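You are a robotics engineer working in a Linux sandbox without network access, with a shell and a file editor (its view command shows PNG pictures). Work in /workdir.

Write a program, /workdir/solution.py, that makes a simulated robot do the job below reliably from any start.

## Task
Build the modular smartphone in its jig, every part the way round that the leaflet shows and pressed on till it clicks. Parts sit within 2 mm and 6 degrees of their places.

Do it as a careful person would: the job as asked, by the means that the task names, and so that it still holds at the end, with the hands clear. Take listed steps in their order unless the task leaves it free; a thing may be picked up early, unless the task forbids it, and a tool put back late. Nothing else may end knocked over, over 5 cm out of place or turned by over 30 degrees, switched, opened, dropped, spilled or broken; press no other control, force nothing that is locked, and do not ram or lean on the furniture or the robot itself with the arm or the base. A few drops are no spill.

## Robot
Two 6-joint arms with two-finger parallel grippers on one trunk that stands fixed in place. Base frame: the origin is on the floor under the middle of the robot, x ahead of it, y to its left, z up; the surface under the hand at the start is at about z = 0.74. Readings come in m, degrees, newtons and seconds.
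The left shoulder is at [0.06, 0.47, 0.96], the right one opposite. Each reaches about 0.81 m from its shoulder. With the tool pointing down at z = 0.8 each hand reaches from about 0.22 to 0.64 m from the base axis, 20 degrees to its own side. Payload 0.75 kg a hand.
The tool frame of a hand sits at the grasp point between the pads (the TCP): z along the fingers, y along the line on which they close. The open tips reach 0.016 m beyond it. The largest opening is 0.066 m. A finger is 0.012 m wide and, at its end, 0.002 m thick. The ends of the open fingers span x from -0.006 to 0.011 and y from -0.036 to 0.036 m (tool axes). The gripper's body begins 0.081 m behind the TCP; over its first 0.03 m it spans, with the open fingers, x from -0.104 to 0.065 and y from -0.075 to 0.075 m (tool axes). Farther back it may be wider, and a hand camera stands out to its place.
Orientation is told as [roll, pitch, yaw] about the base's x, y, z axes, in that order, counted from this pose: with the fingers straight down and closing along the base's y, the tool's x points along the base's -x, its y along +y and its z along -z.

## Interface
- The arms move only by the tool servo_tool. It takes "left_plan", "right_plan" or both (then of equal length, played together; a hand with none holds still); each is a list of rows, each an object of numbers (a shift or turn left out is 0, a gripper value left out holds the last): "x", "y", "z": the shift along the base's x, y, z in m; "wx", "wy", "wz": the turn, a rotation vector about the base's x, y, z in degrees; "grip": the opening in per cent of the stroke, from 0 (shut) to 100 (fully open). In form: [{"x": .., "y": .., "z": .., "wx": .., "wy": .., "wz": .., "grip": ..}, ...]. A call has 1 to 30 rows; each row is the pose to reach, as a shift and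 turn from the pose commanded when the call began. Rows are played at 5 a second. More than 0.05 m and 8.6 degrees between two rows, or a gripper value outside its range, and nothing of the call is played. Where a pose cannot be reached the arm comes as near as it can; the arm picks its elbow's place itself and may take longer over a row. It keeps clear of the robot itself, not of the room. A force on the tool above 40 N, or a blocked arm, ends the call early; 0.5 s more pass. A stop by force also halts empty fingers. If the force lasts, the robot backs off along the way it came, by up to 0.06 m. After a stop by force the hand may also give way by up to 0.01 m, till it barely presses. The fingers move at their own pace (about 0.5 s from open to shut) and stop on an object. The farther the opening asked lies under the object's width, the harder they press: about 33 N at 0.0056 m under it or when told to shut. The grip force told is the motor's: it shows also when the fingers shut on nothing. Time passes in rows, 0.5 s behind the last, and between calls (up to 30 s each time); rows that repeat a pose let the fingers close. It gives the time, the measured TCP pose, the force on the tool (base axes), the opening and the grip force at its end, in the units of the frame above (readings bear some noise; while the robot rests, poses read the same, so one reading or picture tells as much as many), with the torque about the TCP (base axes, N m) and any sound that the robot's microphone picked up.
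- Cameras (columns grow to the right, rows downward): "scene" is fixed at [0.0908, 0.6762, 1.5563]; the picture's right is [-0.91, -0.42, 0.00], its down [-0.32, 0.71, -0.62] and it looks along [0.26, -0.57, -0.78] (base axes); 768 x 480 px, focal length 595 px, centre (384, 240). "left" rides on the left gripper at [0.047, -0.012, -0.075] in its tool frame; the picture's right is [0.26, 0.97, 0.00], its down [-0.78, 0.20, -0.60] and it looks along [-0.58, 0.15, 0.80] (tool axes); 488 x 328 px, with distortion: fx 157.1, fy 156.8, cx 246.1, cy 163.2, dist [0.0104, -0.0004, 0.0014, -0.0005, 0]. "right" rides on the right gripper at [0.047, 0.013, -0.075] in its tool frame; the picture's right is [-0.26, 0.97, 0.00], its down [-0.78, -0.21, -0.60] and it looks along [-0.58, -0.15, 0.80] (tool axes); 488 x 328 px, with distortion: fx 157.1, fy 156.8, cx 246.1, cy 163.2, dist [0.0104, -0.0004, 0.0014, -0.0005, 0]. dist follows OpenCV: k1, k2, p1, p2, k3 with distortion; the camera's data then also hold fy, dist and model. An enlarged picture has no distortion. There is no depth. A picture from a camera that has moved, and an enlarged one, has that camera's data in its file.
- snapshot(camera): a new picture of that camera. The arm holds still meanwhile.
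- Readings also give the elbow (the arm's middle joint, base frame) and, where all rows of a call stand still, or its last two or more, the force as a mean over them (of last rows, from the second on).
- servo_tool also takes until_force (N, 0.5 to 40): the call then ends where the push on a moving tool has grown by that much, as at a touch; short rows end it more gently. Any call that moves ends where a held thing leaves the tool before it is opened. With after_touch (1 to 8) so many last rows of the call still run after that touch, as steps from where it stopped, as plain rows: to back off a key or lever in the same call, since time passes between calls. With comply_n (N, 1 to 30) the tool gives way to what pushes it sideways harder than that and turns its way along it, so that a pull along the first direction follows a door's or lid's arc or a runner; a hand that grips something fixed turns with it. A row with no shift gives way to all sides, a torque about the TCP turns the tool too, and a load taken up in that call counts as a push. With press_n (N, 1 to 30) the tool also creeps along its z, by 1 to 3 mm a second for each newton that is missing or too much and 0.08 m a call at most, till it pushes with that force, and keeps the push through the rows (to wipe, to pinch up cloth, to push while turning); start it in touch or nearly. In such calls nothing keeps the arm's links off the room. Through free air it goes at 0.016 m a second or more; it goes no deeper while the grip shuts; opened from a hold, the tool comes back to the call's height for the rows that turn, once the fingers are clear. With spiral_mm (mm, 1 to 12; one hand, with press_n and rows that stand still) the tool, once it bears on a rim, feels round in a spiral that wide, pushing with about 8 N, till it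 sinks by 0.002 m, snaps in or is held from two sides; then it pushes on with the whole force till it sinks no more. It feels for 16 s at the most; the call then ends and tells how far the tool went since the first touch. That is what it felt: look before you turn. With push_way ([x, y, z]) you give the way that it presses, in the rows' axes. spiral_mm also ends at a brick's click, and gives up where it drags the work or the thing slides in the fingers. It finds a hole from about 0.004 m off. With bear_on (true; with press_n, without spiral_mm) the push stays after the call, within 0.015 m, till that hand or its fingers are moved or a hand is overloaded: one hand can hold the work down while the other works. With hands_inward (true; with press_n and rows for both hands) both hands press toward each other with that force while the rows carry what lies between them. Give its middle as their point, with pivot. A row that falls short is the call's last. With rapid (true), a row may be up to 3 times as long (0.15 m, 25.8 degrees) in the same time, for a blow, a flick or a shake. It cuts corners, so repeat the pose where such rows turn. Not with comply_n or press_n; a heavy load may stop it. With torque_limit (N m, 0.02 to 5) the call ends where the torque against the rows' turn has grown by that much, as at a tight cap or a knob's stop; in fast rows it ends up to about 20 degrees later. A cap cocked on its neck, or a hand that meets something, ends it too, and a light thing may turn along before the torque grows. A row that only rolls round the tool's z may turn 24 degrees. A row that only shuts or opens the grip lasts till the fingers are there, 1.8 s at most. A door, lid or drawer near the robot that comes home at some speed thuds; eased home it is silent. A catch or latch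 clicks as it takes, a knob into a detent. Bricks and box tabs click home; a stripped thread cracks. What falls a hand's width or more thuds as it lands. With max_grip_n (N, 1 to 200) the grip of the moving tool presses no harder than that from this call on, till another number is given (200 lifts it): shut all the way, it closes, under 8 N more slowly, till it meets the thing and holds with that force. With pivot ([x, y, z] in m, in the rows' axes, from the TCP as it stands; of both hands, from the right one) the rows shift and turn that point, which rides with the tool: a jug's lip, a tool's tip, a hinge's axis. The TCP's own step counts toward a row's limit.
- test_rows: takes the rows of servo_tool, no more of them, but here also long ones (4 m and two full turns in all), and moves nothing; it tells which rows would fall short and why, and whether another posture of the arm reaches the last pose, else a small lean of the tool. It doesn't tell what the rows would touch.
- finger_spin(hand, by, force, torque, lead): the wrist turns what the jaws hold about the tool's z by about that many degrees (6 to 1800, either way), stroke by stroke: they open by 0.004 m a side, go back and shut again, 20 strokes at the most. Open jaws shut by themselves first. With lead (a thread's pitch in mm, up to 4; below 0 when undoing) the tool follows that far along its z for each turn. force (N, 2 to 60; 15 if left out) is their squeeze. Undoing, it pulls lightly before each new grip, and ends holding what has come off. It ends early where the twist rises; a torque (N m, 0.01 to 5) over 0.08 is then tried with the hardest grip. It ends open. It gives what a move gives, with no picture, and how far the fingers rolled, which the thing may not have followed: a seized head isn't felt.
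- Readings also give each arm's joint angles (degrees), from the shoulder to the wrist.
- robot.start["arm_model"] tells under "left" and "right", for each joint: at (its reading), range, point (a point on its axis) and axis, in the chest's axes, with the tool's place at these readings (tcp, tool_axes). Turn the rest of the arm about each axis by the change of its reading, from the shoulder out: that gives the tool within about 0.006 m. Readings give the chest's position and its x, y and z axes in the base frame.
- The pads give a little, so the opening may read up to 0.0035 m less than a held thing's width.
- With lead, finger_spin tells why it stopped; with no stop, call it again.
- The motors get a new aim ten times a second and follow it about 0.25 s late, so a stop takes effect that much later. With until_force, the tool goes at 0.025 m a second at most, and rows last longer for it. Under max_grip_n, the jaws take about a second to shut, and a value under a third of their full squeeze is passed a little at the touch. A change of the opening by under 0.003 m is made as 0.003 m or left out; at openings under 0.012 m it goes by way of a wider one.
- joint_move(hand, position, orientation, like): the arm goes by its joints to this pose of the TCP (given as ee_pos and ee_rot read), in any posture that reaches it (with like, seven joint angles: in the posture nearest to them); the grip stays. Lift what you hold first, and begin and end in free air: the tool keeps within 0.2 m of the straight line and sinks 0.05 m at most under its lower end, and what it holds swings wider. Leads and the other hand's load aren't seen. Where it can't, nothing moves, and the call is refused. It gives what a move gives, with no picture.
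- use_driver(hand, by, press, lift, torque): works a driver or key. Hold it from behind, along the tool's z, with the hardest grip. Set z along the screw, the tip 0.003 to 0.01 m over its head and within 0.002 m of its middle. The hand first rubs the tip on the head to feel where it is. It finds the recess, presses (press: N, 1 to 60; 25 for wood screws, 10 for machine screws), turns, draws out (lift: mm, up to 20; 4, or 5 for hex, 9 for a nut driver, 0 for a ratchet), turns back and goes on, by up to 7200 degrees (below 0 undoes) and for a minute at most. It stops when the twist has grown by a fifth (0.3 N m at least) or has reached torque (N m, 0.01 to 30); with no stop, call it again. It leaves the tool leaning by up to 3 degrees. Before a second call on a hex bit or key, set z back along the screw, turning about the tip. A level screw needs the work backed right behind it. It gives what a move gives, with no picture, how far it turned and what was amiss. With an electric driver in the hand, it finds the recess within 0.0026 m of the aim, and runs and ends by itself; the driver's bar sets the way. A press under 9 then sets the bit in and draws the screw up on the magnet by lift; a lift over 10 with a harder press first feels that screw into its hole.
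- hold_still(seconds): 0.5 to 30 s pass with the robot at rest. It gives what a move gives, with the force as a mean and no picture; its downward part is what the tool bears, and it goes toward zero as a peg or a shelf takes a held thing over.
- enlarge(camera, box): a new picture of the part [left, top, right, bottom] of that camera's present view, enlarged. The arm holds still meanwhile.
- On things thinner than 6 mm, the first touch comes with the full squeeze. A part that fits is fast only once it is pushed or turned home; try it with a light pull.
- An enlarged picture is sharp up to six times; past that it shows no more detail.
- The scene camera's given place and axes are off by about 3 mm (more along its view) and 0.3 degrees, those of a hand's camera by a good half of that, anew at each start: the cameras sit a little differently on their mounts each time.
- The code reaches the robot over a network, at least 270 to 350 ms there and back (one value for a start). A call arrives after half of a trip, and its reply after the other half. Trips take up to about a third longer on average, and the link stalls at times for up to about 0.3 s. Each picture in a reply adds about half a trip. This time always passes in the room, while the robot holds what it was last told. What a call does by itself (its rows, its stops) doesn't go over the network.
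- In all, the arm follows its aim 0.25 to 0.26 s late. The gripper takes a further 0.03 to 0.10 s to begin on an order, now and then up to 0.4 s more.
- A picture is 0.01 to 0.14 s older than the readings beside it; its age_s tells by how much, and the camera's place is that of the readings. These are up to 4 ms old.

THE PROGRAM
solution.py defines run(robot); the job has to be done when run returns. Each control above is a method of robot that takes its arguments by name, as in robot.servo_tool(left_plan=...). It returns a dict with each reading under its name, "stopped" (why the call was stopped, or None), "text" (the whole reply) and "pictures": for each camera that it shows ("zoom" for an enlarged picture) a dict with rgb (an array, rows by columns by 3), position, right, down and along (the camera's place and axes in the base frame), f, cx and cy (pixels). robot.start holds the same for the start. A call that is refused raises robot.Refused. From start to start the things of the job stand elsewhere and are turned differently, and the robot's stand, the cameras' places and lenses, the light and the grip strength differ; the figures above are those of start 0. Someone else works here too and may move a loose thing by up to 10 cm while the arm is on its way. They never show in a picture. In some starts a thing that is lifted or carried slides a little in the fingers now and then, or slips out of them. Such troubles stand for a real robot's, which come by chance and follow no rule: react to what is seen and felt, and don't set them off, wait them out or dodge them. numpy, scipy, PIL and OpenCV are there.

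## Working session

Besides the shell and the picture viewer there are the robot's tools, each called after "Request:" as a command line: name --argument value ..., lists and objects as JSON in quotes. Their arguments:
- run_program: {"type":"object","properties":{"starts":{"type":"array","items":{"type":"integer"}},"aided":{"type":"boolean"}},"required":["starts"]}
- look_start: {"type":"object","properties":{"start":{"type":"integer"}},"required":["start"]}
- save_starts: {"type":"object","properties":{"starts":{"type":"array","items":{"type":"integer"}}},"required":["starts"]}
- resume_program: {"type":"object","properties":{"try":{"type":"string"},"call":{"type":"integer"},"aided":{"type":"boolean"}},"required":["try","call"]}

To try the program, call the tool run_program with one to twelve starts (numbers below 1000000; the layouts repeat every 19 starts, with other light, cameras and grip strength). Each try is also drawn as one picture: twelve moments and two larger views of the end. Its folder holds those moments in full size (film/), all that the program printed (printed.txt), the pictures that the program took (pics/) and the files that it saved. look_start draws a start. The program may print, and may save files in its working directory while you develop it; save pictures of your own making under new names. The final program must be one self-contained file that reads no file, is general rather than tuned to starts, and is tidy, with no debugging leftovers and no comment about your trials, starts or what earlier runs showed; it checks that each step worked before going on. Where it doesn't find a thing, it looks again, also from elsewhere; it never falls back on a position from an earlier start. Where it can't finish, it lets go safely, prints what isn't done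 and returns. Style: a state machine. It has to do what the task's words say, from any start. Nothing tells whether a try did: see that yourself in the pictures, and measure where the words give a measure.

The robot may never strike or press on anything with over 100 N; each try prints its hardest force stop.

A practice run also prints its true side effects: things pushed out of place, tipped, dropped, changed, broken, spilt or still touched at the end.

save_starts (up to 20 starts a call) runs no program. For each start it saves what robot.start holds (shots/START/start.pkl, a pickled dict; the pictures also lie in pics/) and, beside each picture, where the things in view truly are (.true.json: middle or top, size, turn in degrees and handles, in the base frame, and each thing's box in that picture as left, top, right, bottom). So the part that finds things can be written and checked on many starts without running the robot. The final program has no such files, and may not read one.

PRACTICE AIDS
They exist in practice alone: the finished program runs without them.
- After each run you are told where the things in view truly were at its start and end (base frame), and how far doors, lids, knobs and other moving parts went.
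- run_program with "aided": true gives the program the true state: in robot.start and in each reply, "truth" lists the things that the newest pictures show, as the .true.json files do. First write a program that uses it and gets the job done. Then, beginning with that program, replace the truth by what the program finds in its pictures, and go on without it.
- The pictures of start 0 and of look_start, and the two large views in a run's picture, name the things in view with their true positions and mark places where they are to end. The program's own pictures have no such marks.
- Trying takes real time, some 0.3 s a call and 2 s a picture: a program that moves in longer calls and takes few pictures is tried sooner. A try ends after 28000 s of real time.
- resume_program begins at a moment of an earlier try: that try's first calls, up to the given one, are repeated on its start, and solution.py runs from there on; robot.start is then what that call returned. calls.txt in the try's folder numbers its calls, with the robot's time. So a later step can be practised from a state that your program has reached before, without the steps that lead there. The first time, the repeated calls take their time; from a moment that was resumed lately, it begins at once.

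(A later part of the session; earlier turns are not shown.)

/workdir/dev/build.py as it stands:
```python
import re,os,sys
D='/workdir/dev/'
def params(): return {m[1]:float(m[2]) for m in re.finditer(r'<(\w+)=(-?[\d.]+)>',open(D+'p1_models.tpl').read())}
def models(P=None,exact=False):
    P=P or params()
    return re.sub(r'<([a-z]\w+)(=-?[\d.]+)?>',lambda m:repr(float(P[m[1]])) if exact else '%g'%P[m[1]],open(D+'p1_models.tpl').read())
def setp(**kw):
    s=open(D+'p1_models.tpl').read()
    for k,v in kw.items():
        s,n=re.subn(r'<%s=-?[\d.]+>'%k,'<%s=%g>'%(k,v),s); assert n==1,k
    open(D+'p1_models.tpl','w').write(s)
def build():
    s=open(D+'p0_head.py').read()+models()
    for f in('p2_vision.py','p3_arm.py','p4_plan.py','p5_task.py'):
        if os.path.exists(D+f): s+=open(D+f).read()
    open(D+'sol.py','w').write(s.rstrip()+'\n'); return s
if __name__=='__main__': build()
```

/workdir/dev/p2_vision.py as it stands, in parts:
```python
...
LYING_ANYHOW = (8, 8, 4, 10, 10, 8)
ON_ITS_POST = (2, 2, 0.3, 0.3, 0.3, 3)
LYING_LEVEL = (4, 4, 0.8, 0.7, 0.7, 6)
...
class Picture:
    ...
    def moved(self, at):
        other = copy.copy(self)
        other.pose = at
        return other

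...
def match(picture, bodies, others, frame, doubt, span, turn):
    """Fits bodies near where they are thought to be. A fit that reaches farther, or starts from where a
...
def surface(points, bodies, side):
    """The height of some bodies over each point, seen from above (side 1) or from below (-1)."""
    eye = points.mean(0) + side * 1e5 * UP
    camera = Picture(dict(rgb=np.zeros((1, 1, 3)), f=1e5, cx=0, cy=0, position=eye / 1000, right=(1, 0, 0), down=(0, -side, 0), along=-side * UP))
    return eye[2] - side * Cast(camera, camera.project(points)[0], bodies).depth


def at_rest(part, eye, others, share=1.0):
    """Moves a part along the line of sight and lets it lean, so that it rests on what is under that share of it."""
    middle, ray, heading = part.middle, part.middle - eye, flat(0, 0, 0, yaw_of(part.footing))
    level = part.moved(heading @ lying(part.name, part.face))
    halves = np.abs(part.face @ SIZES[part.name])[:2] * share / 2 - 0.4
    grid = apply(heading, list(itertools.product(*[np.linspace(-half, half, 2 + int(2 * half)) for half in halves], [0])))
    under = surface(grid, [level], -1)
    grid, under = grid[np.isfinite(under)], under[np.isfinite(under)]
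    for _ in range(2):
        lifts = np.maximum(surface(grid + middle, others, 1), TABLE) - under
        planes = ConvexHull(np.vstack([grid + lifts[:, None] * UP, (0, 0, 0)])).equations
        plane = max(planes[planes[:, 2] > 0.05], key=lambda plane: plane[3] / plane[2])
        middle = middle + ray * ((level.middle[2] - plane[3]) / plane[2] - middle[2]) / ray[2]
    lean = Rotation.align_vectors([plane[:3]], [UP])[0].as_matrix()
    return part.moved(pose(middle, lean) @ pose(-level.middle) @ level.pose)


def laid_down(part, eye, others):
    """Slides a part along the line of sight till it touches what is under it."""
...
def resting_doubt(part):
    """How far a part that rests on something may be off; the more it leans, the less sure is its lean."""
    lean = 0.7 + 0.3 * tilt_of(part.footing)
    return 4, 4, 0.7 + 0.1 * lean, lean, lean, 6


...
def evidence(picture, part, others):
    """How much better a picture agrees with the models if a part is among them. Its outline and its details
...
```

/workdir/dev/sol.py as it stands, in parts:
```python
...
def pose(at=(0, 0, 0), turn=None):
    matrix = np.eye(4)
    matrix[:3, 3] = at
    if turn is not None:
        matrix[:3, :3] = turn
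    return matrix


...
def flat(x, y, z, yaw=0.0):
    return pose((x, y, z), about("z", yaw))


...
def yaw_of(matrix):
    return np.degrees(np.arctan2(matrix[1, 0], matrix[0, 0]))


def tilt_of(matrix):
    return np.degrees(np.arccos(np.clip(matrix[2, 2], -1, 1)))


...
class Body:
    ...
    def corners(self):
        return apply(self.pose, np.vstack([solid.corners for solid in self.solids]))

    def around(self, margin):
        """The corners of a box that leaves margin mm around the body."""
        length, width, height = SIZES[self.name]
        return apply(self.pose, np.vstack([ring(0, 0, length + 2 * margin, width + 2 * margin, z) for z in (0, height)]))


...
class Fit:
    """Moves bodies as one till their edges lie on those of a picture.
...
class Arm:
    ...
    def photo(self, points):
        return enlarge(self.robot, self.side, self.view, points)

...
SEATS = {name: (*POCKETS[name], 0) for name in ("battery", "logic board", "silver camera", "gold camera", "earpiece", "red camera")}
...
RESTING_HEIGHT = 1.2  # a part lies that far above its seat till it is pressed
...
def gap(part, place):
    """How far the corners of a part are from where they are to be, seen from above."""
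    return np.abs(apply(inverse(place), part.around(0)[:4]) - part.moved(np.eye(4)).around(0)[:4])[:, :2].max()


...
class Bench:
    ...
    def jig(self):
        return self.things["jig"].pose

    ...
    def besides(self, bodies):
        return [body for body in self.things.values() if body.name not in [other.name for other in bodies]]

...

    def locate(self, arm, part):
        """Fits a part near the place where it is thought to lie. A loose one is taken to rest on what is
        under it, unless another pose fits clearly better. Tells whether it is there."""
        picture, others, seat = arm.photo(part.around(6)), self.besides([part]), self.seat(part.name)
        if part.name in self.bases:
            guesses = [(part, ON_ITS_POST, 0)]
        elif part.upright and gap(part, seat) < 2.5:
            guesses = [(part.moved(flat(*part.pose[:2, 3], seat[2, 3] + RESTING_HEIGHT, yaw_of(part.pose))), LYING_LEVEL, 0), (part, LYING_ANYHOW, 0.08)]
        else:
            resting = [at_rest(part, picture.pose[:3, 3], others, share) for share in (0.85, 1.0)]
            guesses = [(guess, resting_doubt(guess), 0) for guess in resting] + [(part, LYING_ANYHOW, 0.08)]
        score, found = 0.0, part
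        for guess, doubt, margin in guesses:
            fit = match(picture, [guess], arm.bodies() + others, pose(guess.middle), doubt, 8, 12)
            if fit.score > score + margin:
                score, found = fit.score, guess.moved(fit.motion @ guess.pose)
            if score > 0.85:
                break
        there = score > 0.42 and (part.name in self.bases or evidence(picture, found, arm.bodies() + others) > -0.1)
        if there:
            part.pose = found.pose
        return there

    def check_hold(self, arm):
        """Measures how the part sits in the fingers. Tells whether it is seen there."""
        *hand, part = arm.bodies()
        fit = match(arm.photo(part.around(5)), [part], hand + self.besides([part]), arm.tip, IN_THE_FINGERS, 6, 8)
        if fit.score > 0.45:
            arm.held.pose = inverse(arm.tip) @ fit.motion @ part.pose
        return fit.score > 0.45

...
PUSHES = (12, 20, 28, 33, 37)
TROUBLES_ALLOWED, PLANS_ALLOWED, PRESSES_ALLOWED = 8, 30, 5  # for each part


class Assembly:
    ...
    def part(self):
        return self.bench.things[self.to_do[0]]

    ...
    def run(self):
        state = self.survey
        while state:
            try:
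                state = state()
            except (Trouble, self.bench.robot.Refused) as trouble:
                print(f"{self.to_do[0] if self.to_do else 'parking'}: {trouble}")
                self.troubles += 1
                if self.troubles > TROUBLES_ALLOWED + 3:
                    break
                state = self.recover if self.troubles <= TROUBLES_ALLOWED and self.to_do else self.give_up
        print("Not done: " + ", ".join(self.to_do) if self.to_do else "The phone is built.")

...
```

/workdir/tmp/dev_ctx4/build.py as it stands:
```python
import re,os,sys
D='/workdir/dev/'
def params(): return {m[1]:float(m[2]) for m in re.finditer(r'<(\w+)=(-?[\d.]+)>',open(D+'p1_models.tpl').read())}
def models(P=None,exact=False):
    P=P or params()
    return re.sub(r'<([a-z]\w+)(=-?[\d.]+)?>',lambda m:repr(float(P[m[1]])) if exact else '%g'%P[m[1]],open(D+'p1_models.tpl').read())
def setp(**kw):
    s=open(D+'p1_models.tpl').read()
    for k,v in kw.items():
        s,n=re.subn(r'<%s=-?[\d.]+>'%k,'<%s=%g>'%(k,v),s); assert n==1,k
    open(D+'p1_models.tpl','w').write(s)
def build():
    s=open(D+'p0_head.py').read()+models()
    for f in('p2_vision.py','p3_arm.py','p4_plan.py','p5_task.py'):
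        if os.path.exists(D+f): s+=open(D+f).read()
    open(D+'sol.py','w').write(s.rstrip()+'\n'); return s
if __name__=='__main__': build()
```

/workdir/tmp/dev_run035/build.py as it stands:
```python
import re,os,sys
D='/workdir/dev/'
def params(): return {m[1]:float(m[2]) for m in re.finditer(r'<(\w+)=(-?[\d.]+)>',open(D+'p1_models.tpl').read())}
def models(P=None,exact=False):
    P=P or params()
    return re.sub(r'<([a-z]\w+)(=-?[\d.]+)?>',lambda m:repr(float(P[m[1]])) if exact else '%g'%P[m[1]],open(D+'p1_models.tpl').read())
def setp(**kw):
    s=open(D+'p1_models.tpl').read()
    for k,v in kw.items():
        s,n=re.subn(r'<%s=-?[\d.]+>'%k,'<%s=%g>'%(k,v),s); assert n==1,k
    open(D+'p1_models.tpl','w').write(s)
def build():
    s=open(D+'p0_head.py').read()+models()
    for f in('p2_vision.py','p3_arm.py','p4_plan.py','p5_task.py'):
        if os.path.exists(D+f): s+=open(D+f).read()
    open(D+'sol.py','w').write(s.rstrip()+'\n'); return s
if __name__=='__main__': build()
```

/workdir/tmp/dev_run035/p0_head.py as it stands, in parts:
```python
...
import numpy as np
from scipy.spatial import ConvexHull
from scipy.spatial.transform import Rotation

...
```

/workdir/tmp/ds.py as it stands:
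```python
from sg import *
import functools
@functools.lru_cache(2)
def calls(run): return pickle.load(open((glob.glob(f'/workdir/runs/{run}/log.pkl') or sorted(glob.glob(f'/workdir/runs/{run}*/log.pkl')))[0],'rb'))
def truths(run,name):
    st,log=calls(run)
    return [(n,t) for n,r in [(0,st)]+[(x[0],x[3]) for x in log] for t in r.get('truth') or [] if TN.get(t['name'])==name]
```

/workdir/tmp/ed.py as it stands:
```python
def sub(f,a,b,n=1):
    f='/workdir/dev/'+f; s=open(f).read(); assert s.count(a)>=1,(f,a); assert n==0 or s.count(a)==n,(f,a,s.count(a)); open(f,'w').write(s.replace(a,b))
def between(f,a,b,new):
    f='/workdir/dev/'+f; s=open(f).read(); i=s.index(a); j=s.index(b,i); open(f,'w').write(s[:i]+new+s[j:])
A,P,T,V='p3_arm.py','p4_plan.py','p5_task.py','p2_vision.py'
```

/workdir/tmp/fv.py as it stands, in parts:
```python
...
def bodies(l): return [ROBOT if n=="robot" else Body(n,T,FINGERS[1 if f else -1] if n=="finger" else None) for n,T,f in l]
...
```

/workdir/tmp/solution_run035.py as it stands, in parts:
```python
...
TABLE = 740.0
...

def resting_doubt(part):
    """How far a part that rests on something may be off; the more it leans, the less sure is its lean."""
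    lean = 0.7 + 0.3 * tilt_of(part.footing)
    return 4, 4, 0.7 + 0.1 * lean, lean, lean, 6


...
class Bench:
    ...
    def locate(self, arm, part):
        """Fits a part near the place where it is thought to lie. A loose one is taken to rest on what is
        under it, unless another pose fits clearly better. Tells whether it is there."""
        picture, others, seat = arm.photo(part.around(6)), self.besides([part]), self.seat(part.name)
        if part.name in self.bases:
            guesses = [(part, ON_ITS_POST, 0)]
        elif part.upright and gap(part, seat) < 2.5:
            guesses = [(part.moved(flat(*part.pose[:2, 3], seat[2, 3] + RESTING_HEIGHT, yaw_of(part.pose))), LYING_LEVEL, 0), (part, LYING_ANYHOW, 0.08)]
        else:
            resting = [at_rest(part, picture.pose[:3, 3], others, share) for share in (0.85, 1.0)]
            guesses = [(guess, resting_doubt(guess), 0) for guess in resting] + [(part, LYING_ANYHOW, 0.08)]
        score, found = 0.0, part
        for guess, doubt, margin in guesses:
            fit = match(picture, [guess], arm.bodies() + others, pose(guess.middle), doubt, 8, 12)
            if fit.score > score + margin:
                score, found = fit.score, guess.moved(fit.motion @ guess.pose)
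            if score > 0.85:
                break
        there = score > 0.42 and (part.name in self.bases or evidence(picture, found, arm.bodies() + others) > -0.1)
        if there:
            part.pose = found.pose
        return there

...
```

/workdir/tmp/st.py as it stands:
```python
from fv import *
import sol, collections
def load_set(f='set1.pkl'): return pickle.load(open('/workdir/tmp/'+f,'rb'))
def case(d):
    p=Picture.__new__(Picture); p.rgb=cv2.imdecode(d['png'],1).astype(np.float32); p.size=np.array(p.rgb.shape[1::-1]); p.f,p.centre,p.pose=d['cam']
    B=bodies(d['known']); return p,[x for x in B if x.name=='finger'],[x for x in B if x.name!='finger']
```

View /workdir/tmp/a.png

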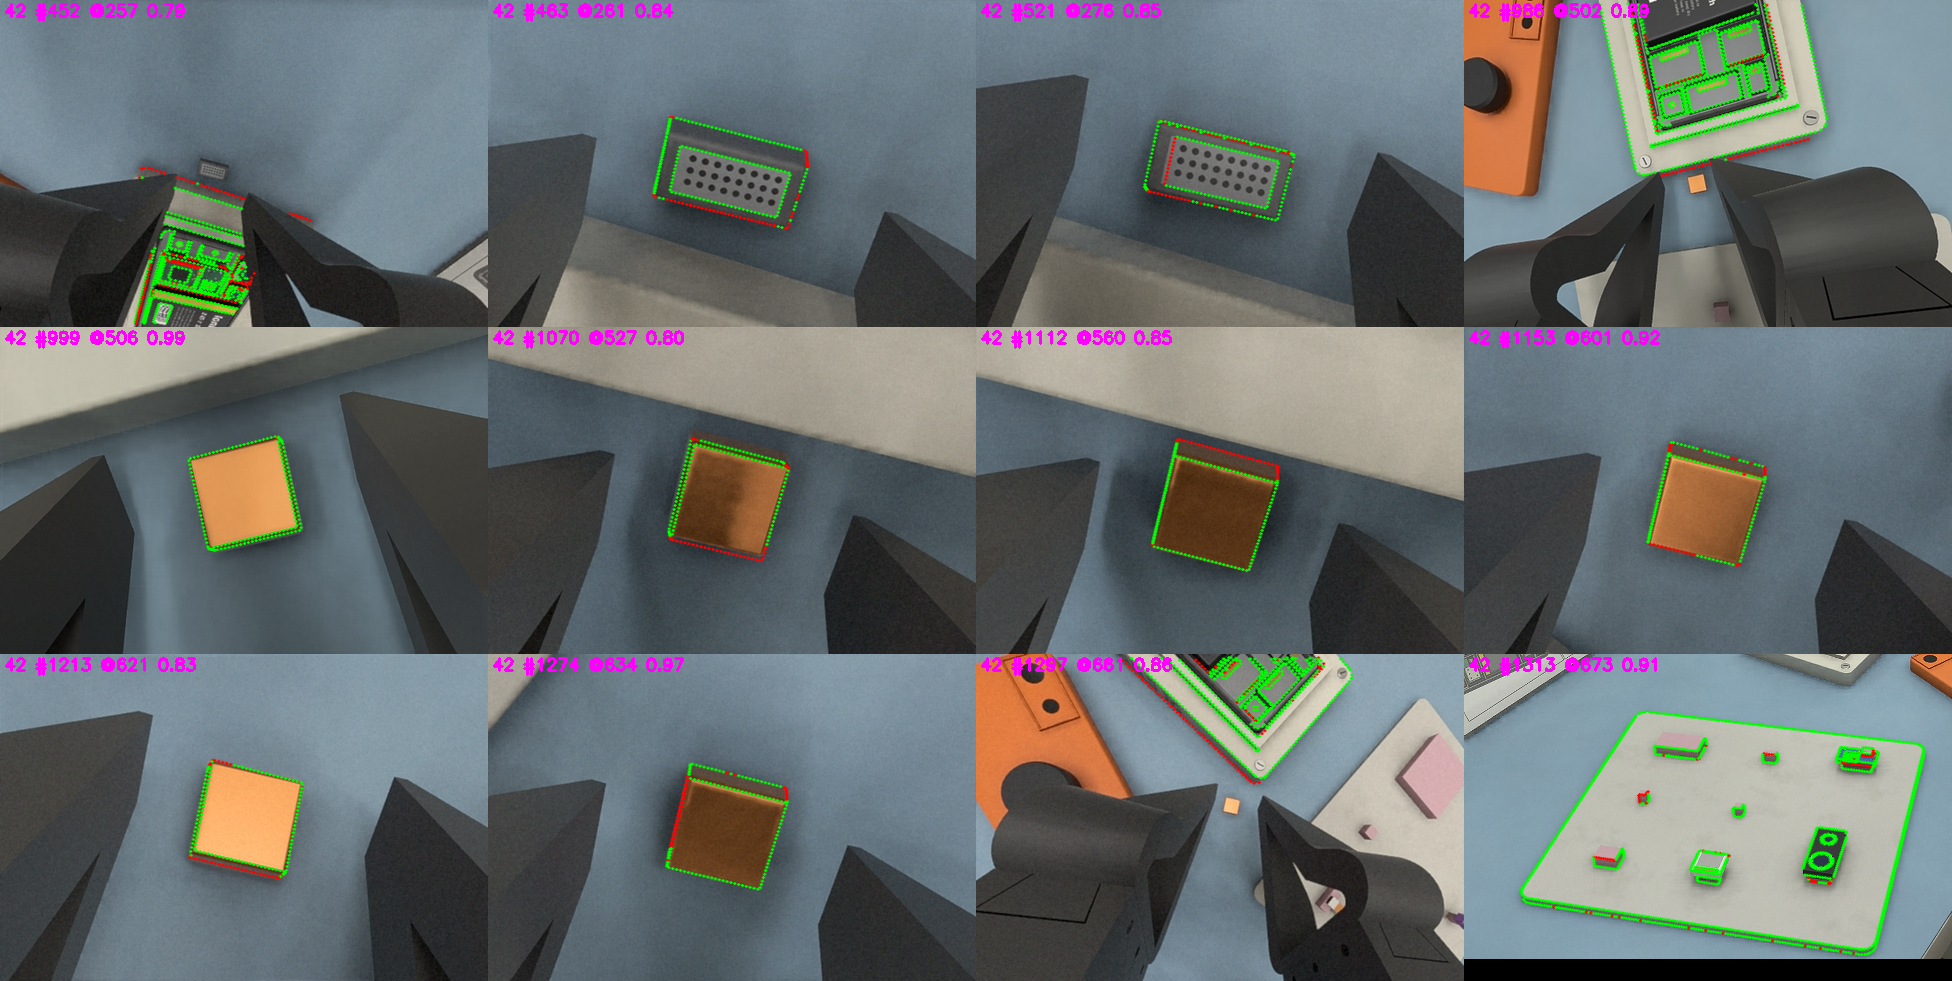

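```bash
cd /workdir/tmp; python - <<'E'
from ed import *
sub(V,'''    under = surface(grid, [level], -1)
    grid, under = grid[np.isfinite(under)], under[np.isfinite(under)]
''','''    under = np.nan_to_num(surface(grid, [level], -1), posinf=0)
''')
between(T,'    def locate(self, arm, part):','    def check_hold(self','''    def locate(self, arm, part):
        """Fits a part near the place where it is thought to lie. A loose one is taken to rest flat on what
        is under it, unless it fits clearly better with another lean. Tells whether it is there."""
        picture, others, seat = arm.photo(part.around(6)), self.besides([part]), self.seat(part.name)
        eye, in_pocket = picture.pose[:3, 3], part.upright and gap(part, seat) < 2.5
        if part.name in self.bases:
            guesses = [(part, ON_ITS_POST, 0)]
        elif in_pocket:
            guesses = [(part.moved(flat(*part.pose[:2, 3], seat[2, 3] + RESTING_HEIGHT, yaw_of(part.pose))), LYING_LEVEL, 0), (part, LYING_ANYHOW, 0.08)]
        else:
            resting = [at_rest(part, eye, others, share) for share in (0.85, 1.0)]
            guesses = [(guess, resting_doubt(guess), 0) for guess in resting] + [(part, LYING_ANYHOW, 0.08)]
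        score, found = 0.0, part
        for guess, doubt, margin in guesses:
            fit = match(picture, [guess], arm.bodies() + others, pose(guess.middle), doubt, 8, 12)
            if fit.score > score + margin:
                score, found = fit.score, guess.moved(fit.motion @ guess.pose)
                if doubt is LYING_ANYHOW and not in_pocket:
                    found = laid_down(found, eye, others)
            if score > 0.85:
                break
        there = score > 0.42 and (part.name in self.bases or evidence(picture, found, arm.bodies() + others) > -0.1)
        if there:
            part.pose = found.pose
        return there

''')
E
cd ..; python dev/build.py; grep -n "LYING_ANYHOW =\|LYING_LEVEL\b.*=\|ON_ITS_POST =" dev/p2_vision.py; cat tmp/fv.py | head -30; cat tmp/mkset.py
```

```text
8:LYING_ANYHOW = (8, 8, 4, 10, 10, 8)
9:ON_ITS_POST = (2, 2, 0.3, 0.3, 0.3, 3)
10:LYING_LEVEL = (4, 4, 0.8, 0.7, 0.7, 6)
# usage: fv.py run cols zoom fitnumbers...   (run = glob prefix, e.g. 021 or 021_start3); 'r' suffix = raw picture
import sys; sys.path.insert(0,'/workdir/dev')
from v import *
def fits(run): return pickle.load(open((glob.glob(f'/workdir/runs/{run}/fits.pkl') or sorted(glob.glob(f'/workdir/runs/{run}*/fits.pkl')))[0],'rb'))
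def bodies(l): return [ROBOT if n=="robot" else Body(n,T,FINGERS[1 if f else -1] if n=="finger" else None) for n,T,f in l]
def view(FF,i):
    F=FF[0][i]; p=Picture.__new__(Picture); p.rgb=cv2.imdecode(FF[1][F['pic']],1).astype(np.float32); p.size=np.array(p.rgb.shape[1::-1]); p.f,p.centre,p.pose=F['cam']
    return F,p,bodies(F['bodies']),bodies(F['others'])
if __name__=='__main__':
    FF=fits(sys.argv[1]); ims=[]
    for i in sys.argv[4:]:
        F,p,b,o=view(FF,int(i.rstrip('r'))); z=float(sys.argv[3])*488/p.size[0]
        im=overlay(p,[x.moved(F['motion']@x.pose) for x in b],o,z=z) if i[-1]!='r' else cv2.resize((255*(p.rgb/255)**.7).astype(np.uint8),None,fx=z,fy=z,interpolation=cv2.INTER_CUBIC)
        cv2.putText(im,'%s @%d %.2f'%(i,F['n'],F['score']),(4,16),0,.55,(255,0,255),2); ims.append(im)
    tile(ims,int(sys.argv[2]))
# mkset.py out runs...: pictures taken while looking for parts, with the truth in the program's frame
from ds import *
import re, collections
out=[]
for run in sys.argv[2:]:
    L=open(f'/workdir/runs/{run}/log.txt').read().split('\n'); FF=fits(run); st0,log=calls(run)
    st=[re.match(r"== (\w+) \['(.*)'\] @(\d+)",l) for l in L if l.startswith('== ')]; st=[(m[1],m[2],int(m[3])) for m in st if m]
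    byn=collections.defaultdict(list)
    for i,F in enumerate(FF[0]): byn[F['n']].append(i)
    T={}; TR={}
    for n,r in [(0,st0)]+[(x[0],x[3]) for x in log]:
        for t in r.get('truth') or []:
            if t['name'] in TN: T[TN[t['name']]]=t
        TR[n]=dict(T)
    cnt=collections.Counter()
    for k,(s,name,n0) in enumerate(st[:-1]):
        if s not in('find','pick'): continue
        for n in range(n0+1,st[k+1][2]+1):
            if not byn[n] or name not in TR[n]: continue
            F0=FF[0][byn[n][0]]; b0=F0['bodies'][0][0]
            if F0['cam'][2][2,3]>1200: continue
            wide=b0 in LANDMARKS
            if not wide and b0!=name: continue
            kind='wide' if wide else 'close' if s=='find' else 'pick'
            if s=='pick' and (wide or tuple(F0['doubt']) in (IN_THE_FINGERS,ON_ITS_POST)): continue
            i=max(byn[n],key=lambda i:FF[0][i]['score']) if kind!='close' else byn[n][0]
            F=FF[0][i]; f,c,cam=F['cam']
            if wide and F['score']<.45: continue
            known=(F['bodies'] if wide else [])+F['others']
            if wide: cam=inverse(F['motion'])@cam
            t=TR[n][name]; c3=1e3*np.array(t['centre'])
            refs=[(np.linalg.norm(P[:2,3]-c3[:2]),P[:2,3]-1e3*np.array(TR[n][m]['centre'][:2])) for m,P,_ in known if m in TR[n] and m not in (name,'battery','back shell','flex strip')]
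            refs=[r for r in refs if np.linalg.norm(r[1])<16]
            c3[:2]+=min(refs,key=lambda r:r[0])[1]
            p=Picture.__new__(Picture); p.size=np.array([488,327]); p.f,p.centre,p.pose=f,c,cam
            hand=[x for x in bodies(known) if x.name=='finger']
            pts=c3+np.array([(0,0,0),(4,0,0),(-4,0,0),(0,4,0),(0,-4,0)])
            vis=np.mean(p.shows(pts,8)&(Cast(p,p.project(pts)[0],hand).body<0)) if c3[2]<785 else 0
            near=p.shows(c3,-40)
            label='pos' if vis==1 else 'neg' if not near else 'edge'
            key=(name,tuple((c3/8).round()) if label=='pos' else 0,t.get('tilt',0)//20 if label=='pos' else 0,kind,label)
            cnt[key]+=1
            if label=='edge' or cnt[key]>(2 if label=='pos' else 40) or label=='neg' and cnt[key]%8!=1: continue
            out.append(dict(run=run,n=n,name=name,kind=kind,label=label,png=FF[1][F['pic']],cam=(f,c,cam),known=[x for x in known if x[0]!=name],centre=c3,tilt=t.get('tilt',0),yaw=t.get('yaw'),fit=F['motion']@F['bodies'][0][1] if kind=='pick' else None,score=F['score']))
    del FF; calls.cache_clear()
pickle.dump(out,open(sys.argv[1],'wb')); print(collections.Counter((d['kind'],d['label']) for d in out))
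```

```bash
cd /workdir/tmp; python mkset.py set3.pkl 037_start42 037_start31 037_start45 037_start53 037_start22 037_start6 037_start41 037_start43; cat > lz.py <<'E'
# height error of the free fit with and without laid_down
from st import *
for f in sys.argv[1:]:
    R=[]
    for i,d in enumerate(load_set(f)):
        if d['kind']!='pick' or d['label']!='pos' or d['score']<.45: continue
        p,h,o=case(d); part=Body(d['name'],d['fit']); jig=[b for b in o if b.name=='jig'][0]
        if part.upright and gap(part,jig.pose@pose(SEATS[part.name]))<2.5: continue
        if np.linalg.norm((part.middle-d['centre'])[:2])>9: continue
        a=Fit(p,[part],h+o,pose(part.middle),LYING_ANYHOW,(4,3,2)); free=part.moved(a.motion@part.pose); down=laid_down(free,p.pose[:3,3],o)
        mid=lambda b:(b.corners()[:,2].min()+b.corners()[:,2].max())/2
        R.append((i,d['tilt'],mid(free)-d['centre'][2],mid(down)-d['centre'][2]))
        if abs(R[-1][3])>1.8: print(i,d['run'],d['n'],d['name'],d['tilt'],'%.0f free %.1f down %.1f'%(tilt_of(free.pose),*R[-1][2:]),d['centre'])
    R=np.array(R); print(len(R),'free',np.percentile(R[:,2],[0,5,25,50,75,95,100]),'down',np.percentile(R[:,3],[0,5,25,50,75,95,100]))
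E
python lz.py set2.pkl set3.pkl
```

```text
Counter({('pick', 'pos'): 315, ('close', 'pos'): 143, ('wide', 'pos'): 137, ('close', 'neg'): 9, ('wide', 'neg'): 4})
47 036_start4 722 card reader 0 1 free -0.3 down 7.0 [403.43 443.85 747.  ]
64 036_start4 932 back shell 21 21 free -4.6 down -4.4 [397.21 187.6  763.  ]
65 036_start4 935 back shell 21 21 free -4.7 down -4.3 [397.21 187.6  763.  ]
160 036_start44 1167 speaker 0 2 free -0.6 down 3.1 [421.8 -99.1 743. ]
161 036_start44 1170 speaker 0 1 free -0.5 down 3.1 [421.8 -99.1 743. ]
244 036_start53 699 earpiece 167 178 free -4.8 down -1.9 [439.1   37.14 744.  ]
245 036_start53 701 earpiece 167 178 free -4.6 down -1.9 [439.1   37.14 744.  ]
351 036_start55 989 back shell 10 10 free -5.8 down -5.8 [341.81  71.88 765.  ]
352 036_start55 991 back shell 10 10 free -5.9 down -5.7 [341.81  71.88 765.  ]
454 036_start6 932 speaker 113 91 free 4.5 down 15.4 [423.94 -71.15 749.  ]
455 036_start6 935 speaker 113 93 free 1.3 down 15.9 [423.94 -71.15 749.  ]
523 036_start13 867 back shell 21 22 free -4.4 down -4.0 [358.3   43.61 763.  ]
524 036_start13 869 back shell 21 22 free -4.2 down -4.0 [358.3   43.61 763.  ]
250 free [-5.94 -4.27 -1.77 -1.06 -0.17  1.61 14.14] down [-5.81 -1.42 -0.66 -0.19  0.2   0.56 15.86]
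185 037_start45 555 earpiece 0 4 free -3.4 down 13.6 [433.67 145.42 742.  ]
210 037_start45 999 flex strip 3 5 free -0.6 down -1.9 [ 330.58 -113.57  746.  ]
217 037_start45 1079 back shell 21 21 free -4.3 down -4.1 [407.67  44.43 763.  ]
218 037_start45 1081 back shell 21 21 free -4.2 down -4.2 [407.67  44.43 763.  ]
293 037_start53 947 flex strip 180 178 free 0.8 down -2.4 [385.1  128.14 766.  ]
294 037_start53 949 flex strip 180 176 free 0.7 down -2.2 [385.1  128.14 766.  ]
302 037_start53 1059 back shell 10 11 free -5.3 down -2.3 [351.14 133.12 773.  ]
303 037_start53 1062 back shell 10 11 free -5.1 down -2.4 [351.14 133.12 773.  ]
443 037_start6 856 back shell 21 21 free -4.4 down -4.1 [363.96  18.36 763.  ]
444 037_start6 859 back shell 21 21 free -4.6 down -4.2 [363.96  18.36 763.  ]
459 037_start41 127 logic board 0 2 free -0.7 down 14.5 [427.52 251.05 742.  ]
460 037_start41 129 logic board 0 1 free -0.2 down 14.1 [427.52 251.05 742.  ]
481 037_start41 387 red camera 0 2 free -2.8 down 13.1 [365.57  52.43 743.  ]
482 037_start41 390 red camera 0 1 free -2.8 down 13.2 [365.57  52.43 743.  ]
529 037_start41 940 back shell 13 13 free -3.7 down -2.6 [341.69 134.47 760.  ]
530 037_start41 943 back shell 13 13 free -3.6 down -2.5 [341.69 134.47 760.  ]
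311 free [-8.5  -4.21 -1.84 -1.01 -0.24  2.01  7.96] down [-4.21 -1.61 -0.93 -0.34  0.16  0.67 14.45]
```

```bash
cd /workdir/tmp; python - <<'E'
from ed import *
sub(V,'''def resting_doubt(part):''','''def surfaced(part, eye, others):
    """Slides a part toward the eye if it lies deeper than all that is under it."""
    corners, ray = part.corners(), part.middle - eye
    depth = max(surface(corners, others, 1).min(), TABLE) - corners[:, 2].min()
    return part.moved(pose(max(depth, 0) * ray / ray[2]) @ part.pose)


def resting_doubt(part):''')
sub(T,'''                if doubt is LYING_ANYHOW and not in_pocket:
                    found = laid_down(found, eye, others)
''','')
sub(T,'''        eye, in_pocket = picture.pose[:3, 3], part.upright and gap(part, seat) < 2.5
''','''        eye = picture.pose[:3, 3]
''')
sub(T,"        elif in_pocket:","        elif part.upright and gap(part, seat) < 2.5:")
sub(T,'''        if there:
            part.pose = found.pose
''','''        if there:
            part.pose = surfaced(found, eye, others).pose
''')
E
sed -i 's/down=laid_down(/down=surfaced(/; s/abs(R\[-1\]\[3\])>1.8/abs(R[-1][3])>2.2 and d["name"]!="back shell"/' lz.py; python lz.py set2.pkl set3.pkl; cmp ../solution.py solution_run035.py && echo fallback in place
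```

```text
84 036_start44 215 silver camera 0 4 free 2.7 down 2.7 [322.43 -62.6  743.  ]
97 036_start44 342 earpiece 90 95 free 8.8 down 8.8 [424.07  90.53 765.  ]
98 036_start44 345 earpiece 90 91 free 14.1 down 14.1 [424.07  90.53 765.  ]
145 036_start44 887 chip shield 0 2 free 3.9 down 3.9 [256.43  -1.6  742.  ]
210 036_start53 351 earpiece 180 173 free 2.9 down 2.9 [447.98 -91.53 747.  ]
337 036_start55 803 card reader 90 90 free 4.7 down 4.7 [ 349.22 -151.09  755.  ]
338 036_start55 805 card reader 90 90 free 4.8 down 4.8 [ 349.22 -151.09  755.  ]
454 036_start6 932 speaker 113 91 free 4.5 down 4.5 [423.94 -71.15 749.  ]
455 036_start6 935 speaker 113 93 free 1.3 down 3.0 [423.94 -71.15 749.  ]
250 free [-5.94 -4.27 -1.77 -1.06 -0.17  1.61 14.14] down [-5.26 -1.58 -0.61  0.05  0.48  1.75 14.14]
112 037_start31 632 headphone module 90 90 free 6.0 down 6.0 [433.88 -24.22 759.  ]
113 037_start31 637 headphone module 90 90 free 4.1 down 4.1 [433.88 -24.22 759.  ]
174 037_start45 428 gold camera 90 93 free 5.6 down 5.6 [478.68 149.4  746.  ]
241 037_start53 284 gold camera 90 85 free 4.6 down 4.6 [420.07 -54.3  758.  ]
242 037_start53 286 gold camera 90 85 free 3.2 down 3.2 [420.07 -54.3  758.  ]
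282 037_start53 801 card reader 90 91 free 4.0 down 4.0 [ 307.97 -109.53  754.  ]
325 037_start22 207 silver camera 90 90 free 6.7 down 6.7 [356.58 124.45 747.  ]
326 037_start22 210 silver camera 90 90 free 4.9 down 4.9 [356.58 124.45 747.  ]
368 037_start22 722 card reader 90 85 free 7.7 down 7.7 [410.41 -13.48 762.  ]
369 037_start22 725 card reader 90 84 free 8.0 down 8.0 [410.41 -13.48 762.  ]
430 037_start6 519 chip shield 0 3 free 3.5 down 3.5 [258.99 -11.65 742.  ]
550 037_start43 179 silver camera 90 86 free 2.7 down 2.7 [353.2  146.22 747.  ]
551 037_start43 181 silver camera 90 84 free 6.9 down 6.9 [353.2  146.22 747.  ]
567 037_start43 424 vibration module 180 171 free 6.1 down 6.1 [420.26 233.72 766.  ]
582 037_start43 528 headphone module 0 4 free -4.3 down -4.3 [419.25 134.73 748.  ]
583 037_start43 530 headphone module 0 3 free -3.4 down -3.4 [419.25 134.73 748.  ]
311 free [-8.5  -4.21 -1.84 -1.01 -0.24  2.01  7.96] down [-5.32 -1.66 -0.72  0.    0.44  2.01  7.96]
fallback in place
```

```bash
cd /workdir/tmp; python - <<'E'
from ed import *
sub(T,"except (Trouble, self.bench.robot.Refused) as trouble:","except (Trouble, self.bench.robot.Refused, *FAILED_RECKONINGS) as trouble:")
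sub(T,'''PRESSES_ALLOWED = 8, 30, 5  # for each part
''','''PRESSES_ALLOWED = 8, 30, 5  # for each part
FAILED_RECKONINGS = (ValueError, QhullError, cv2.error)  # they count as a step that didn't work
''')
sub('p0_head.py',"from scipy.spatial import ConvexHull\n","from scipy.spatial import ConvexHull, QhullError\n")
E
cd ..; python -c "import numpy as np; print(np.linalg.LinAlgError.__mro__)"; python dev/build.py; python -c "import sys; sys.path.insert(0,'dev'); import sol"; cat > solution.py <<'E'
import sys; sys.path[:0]=['/workdir/dev','/workdir/tmp']
from drop import run
E
```

```text
(<class 'numpy.linalg.LinAlgError'>, <class 'ValueError'>, <class 'Exception'>, <class 'BaseException'>, <class 'object'>)
```

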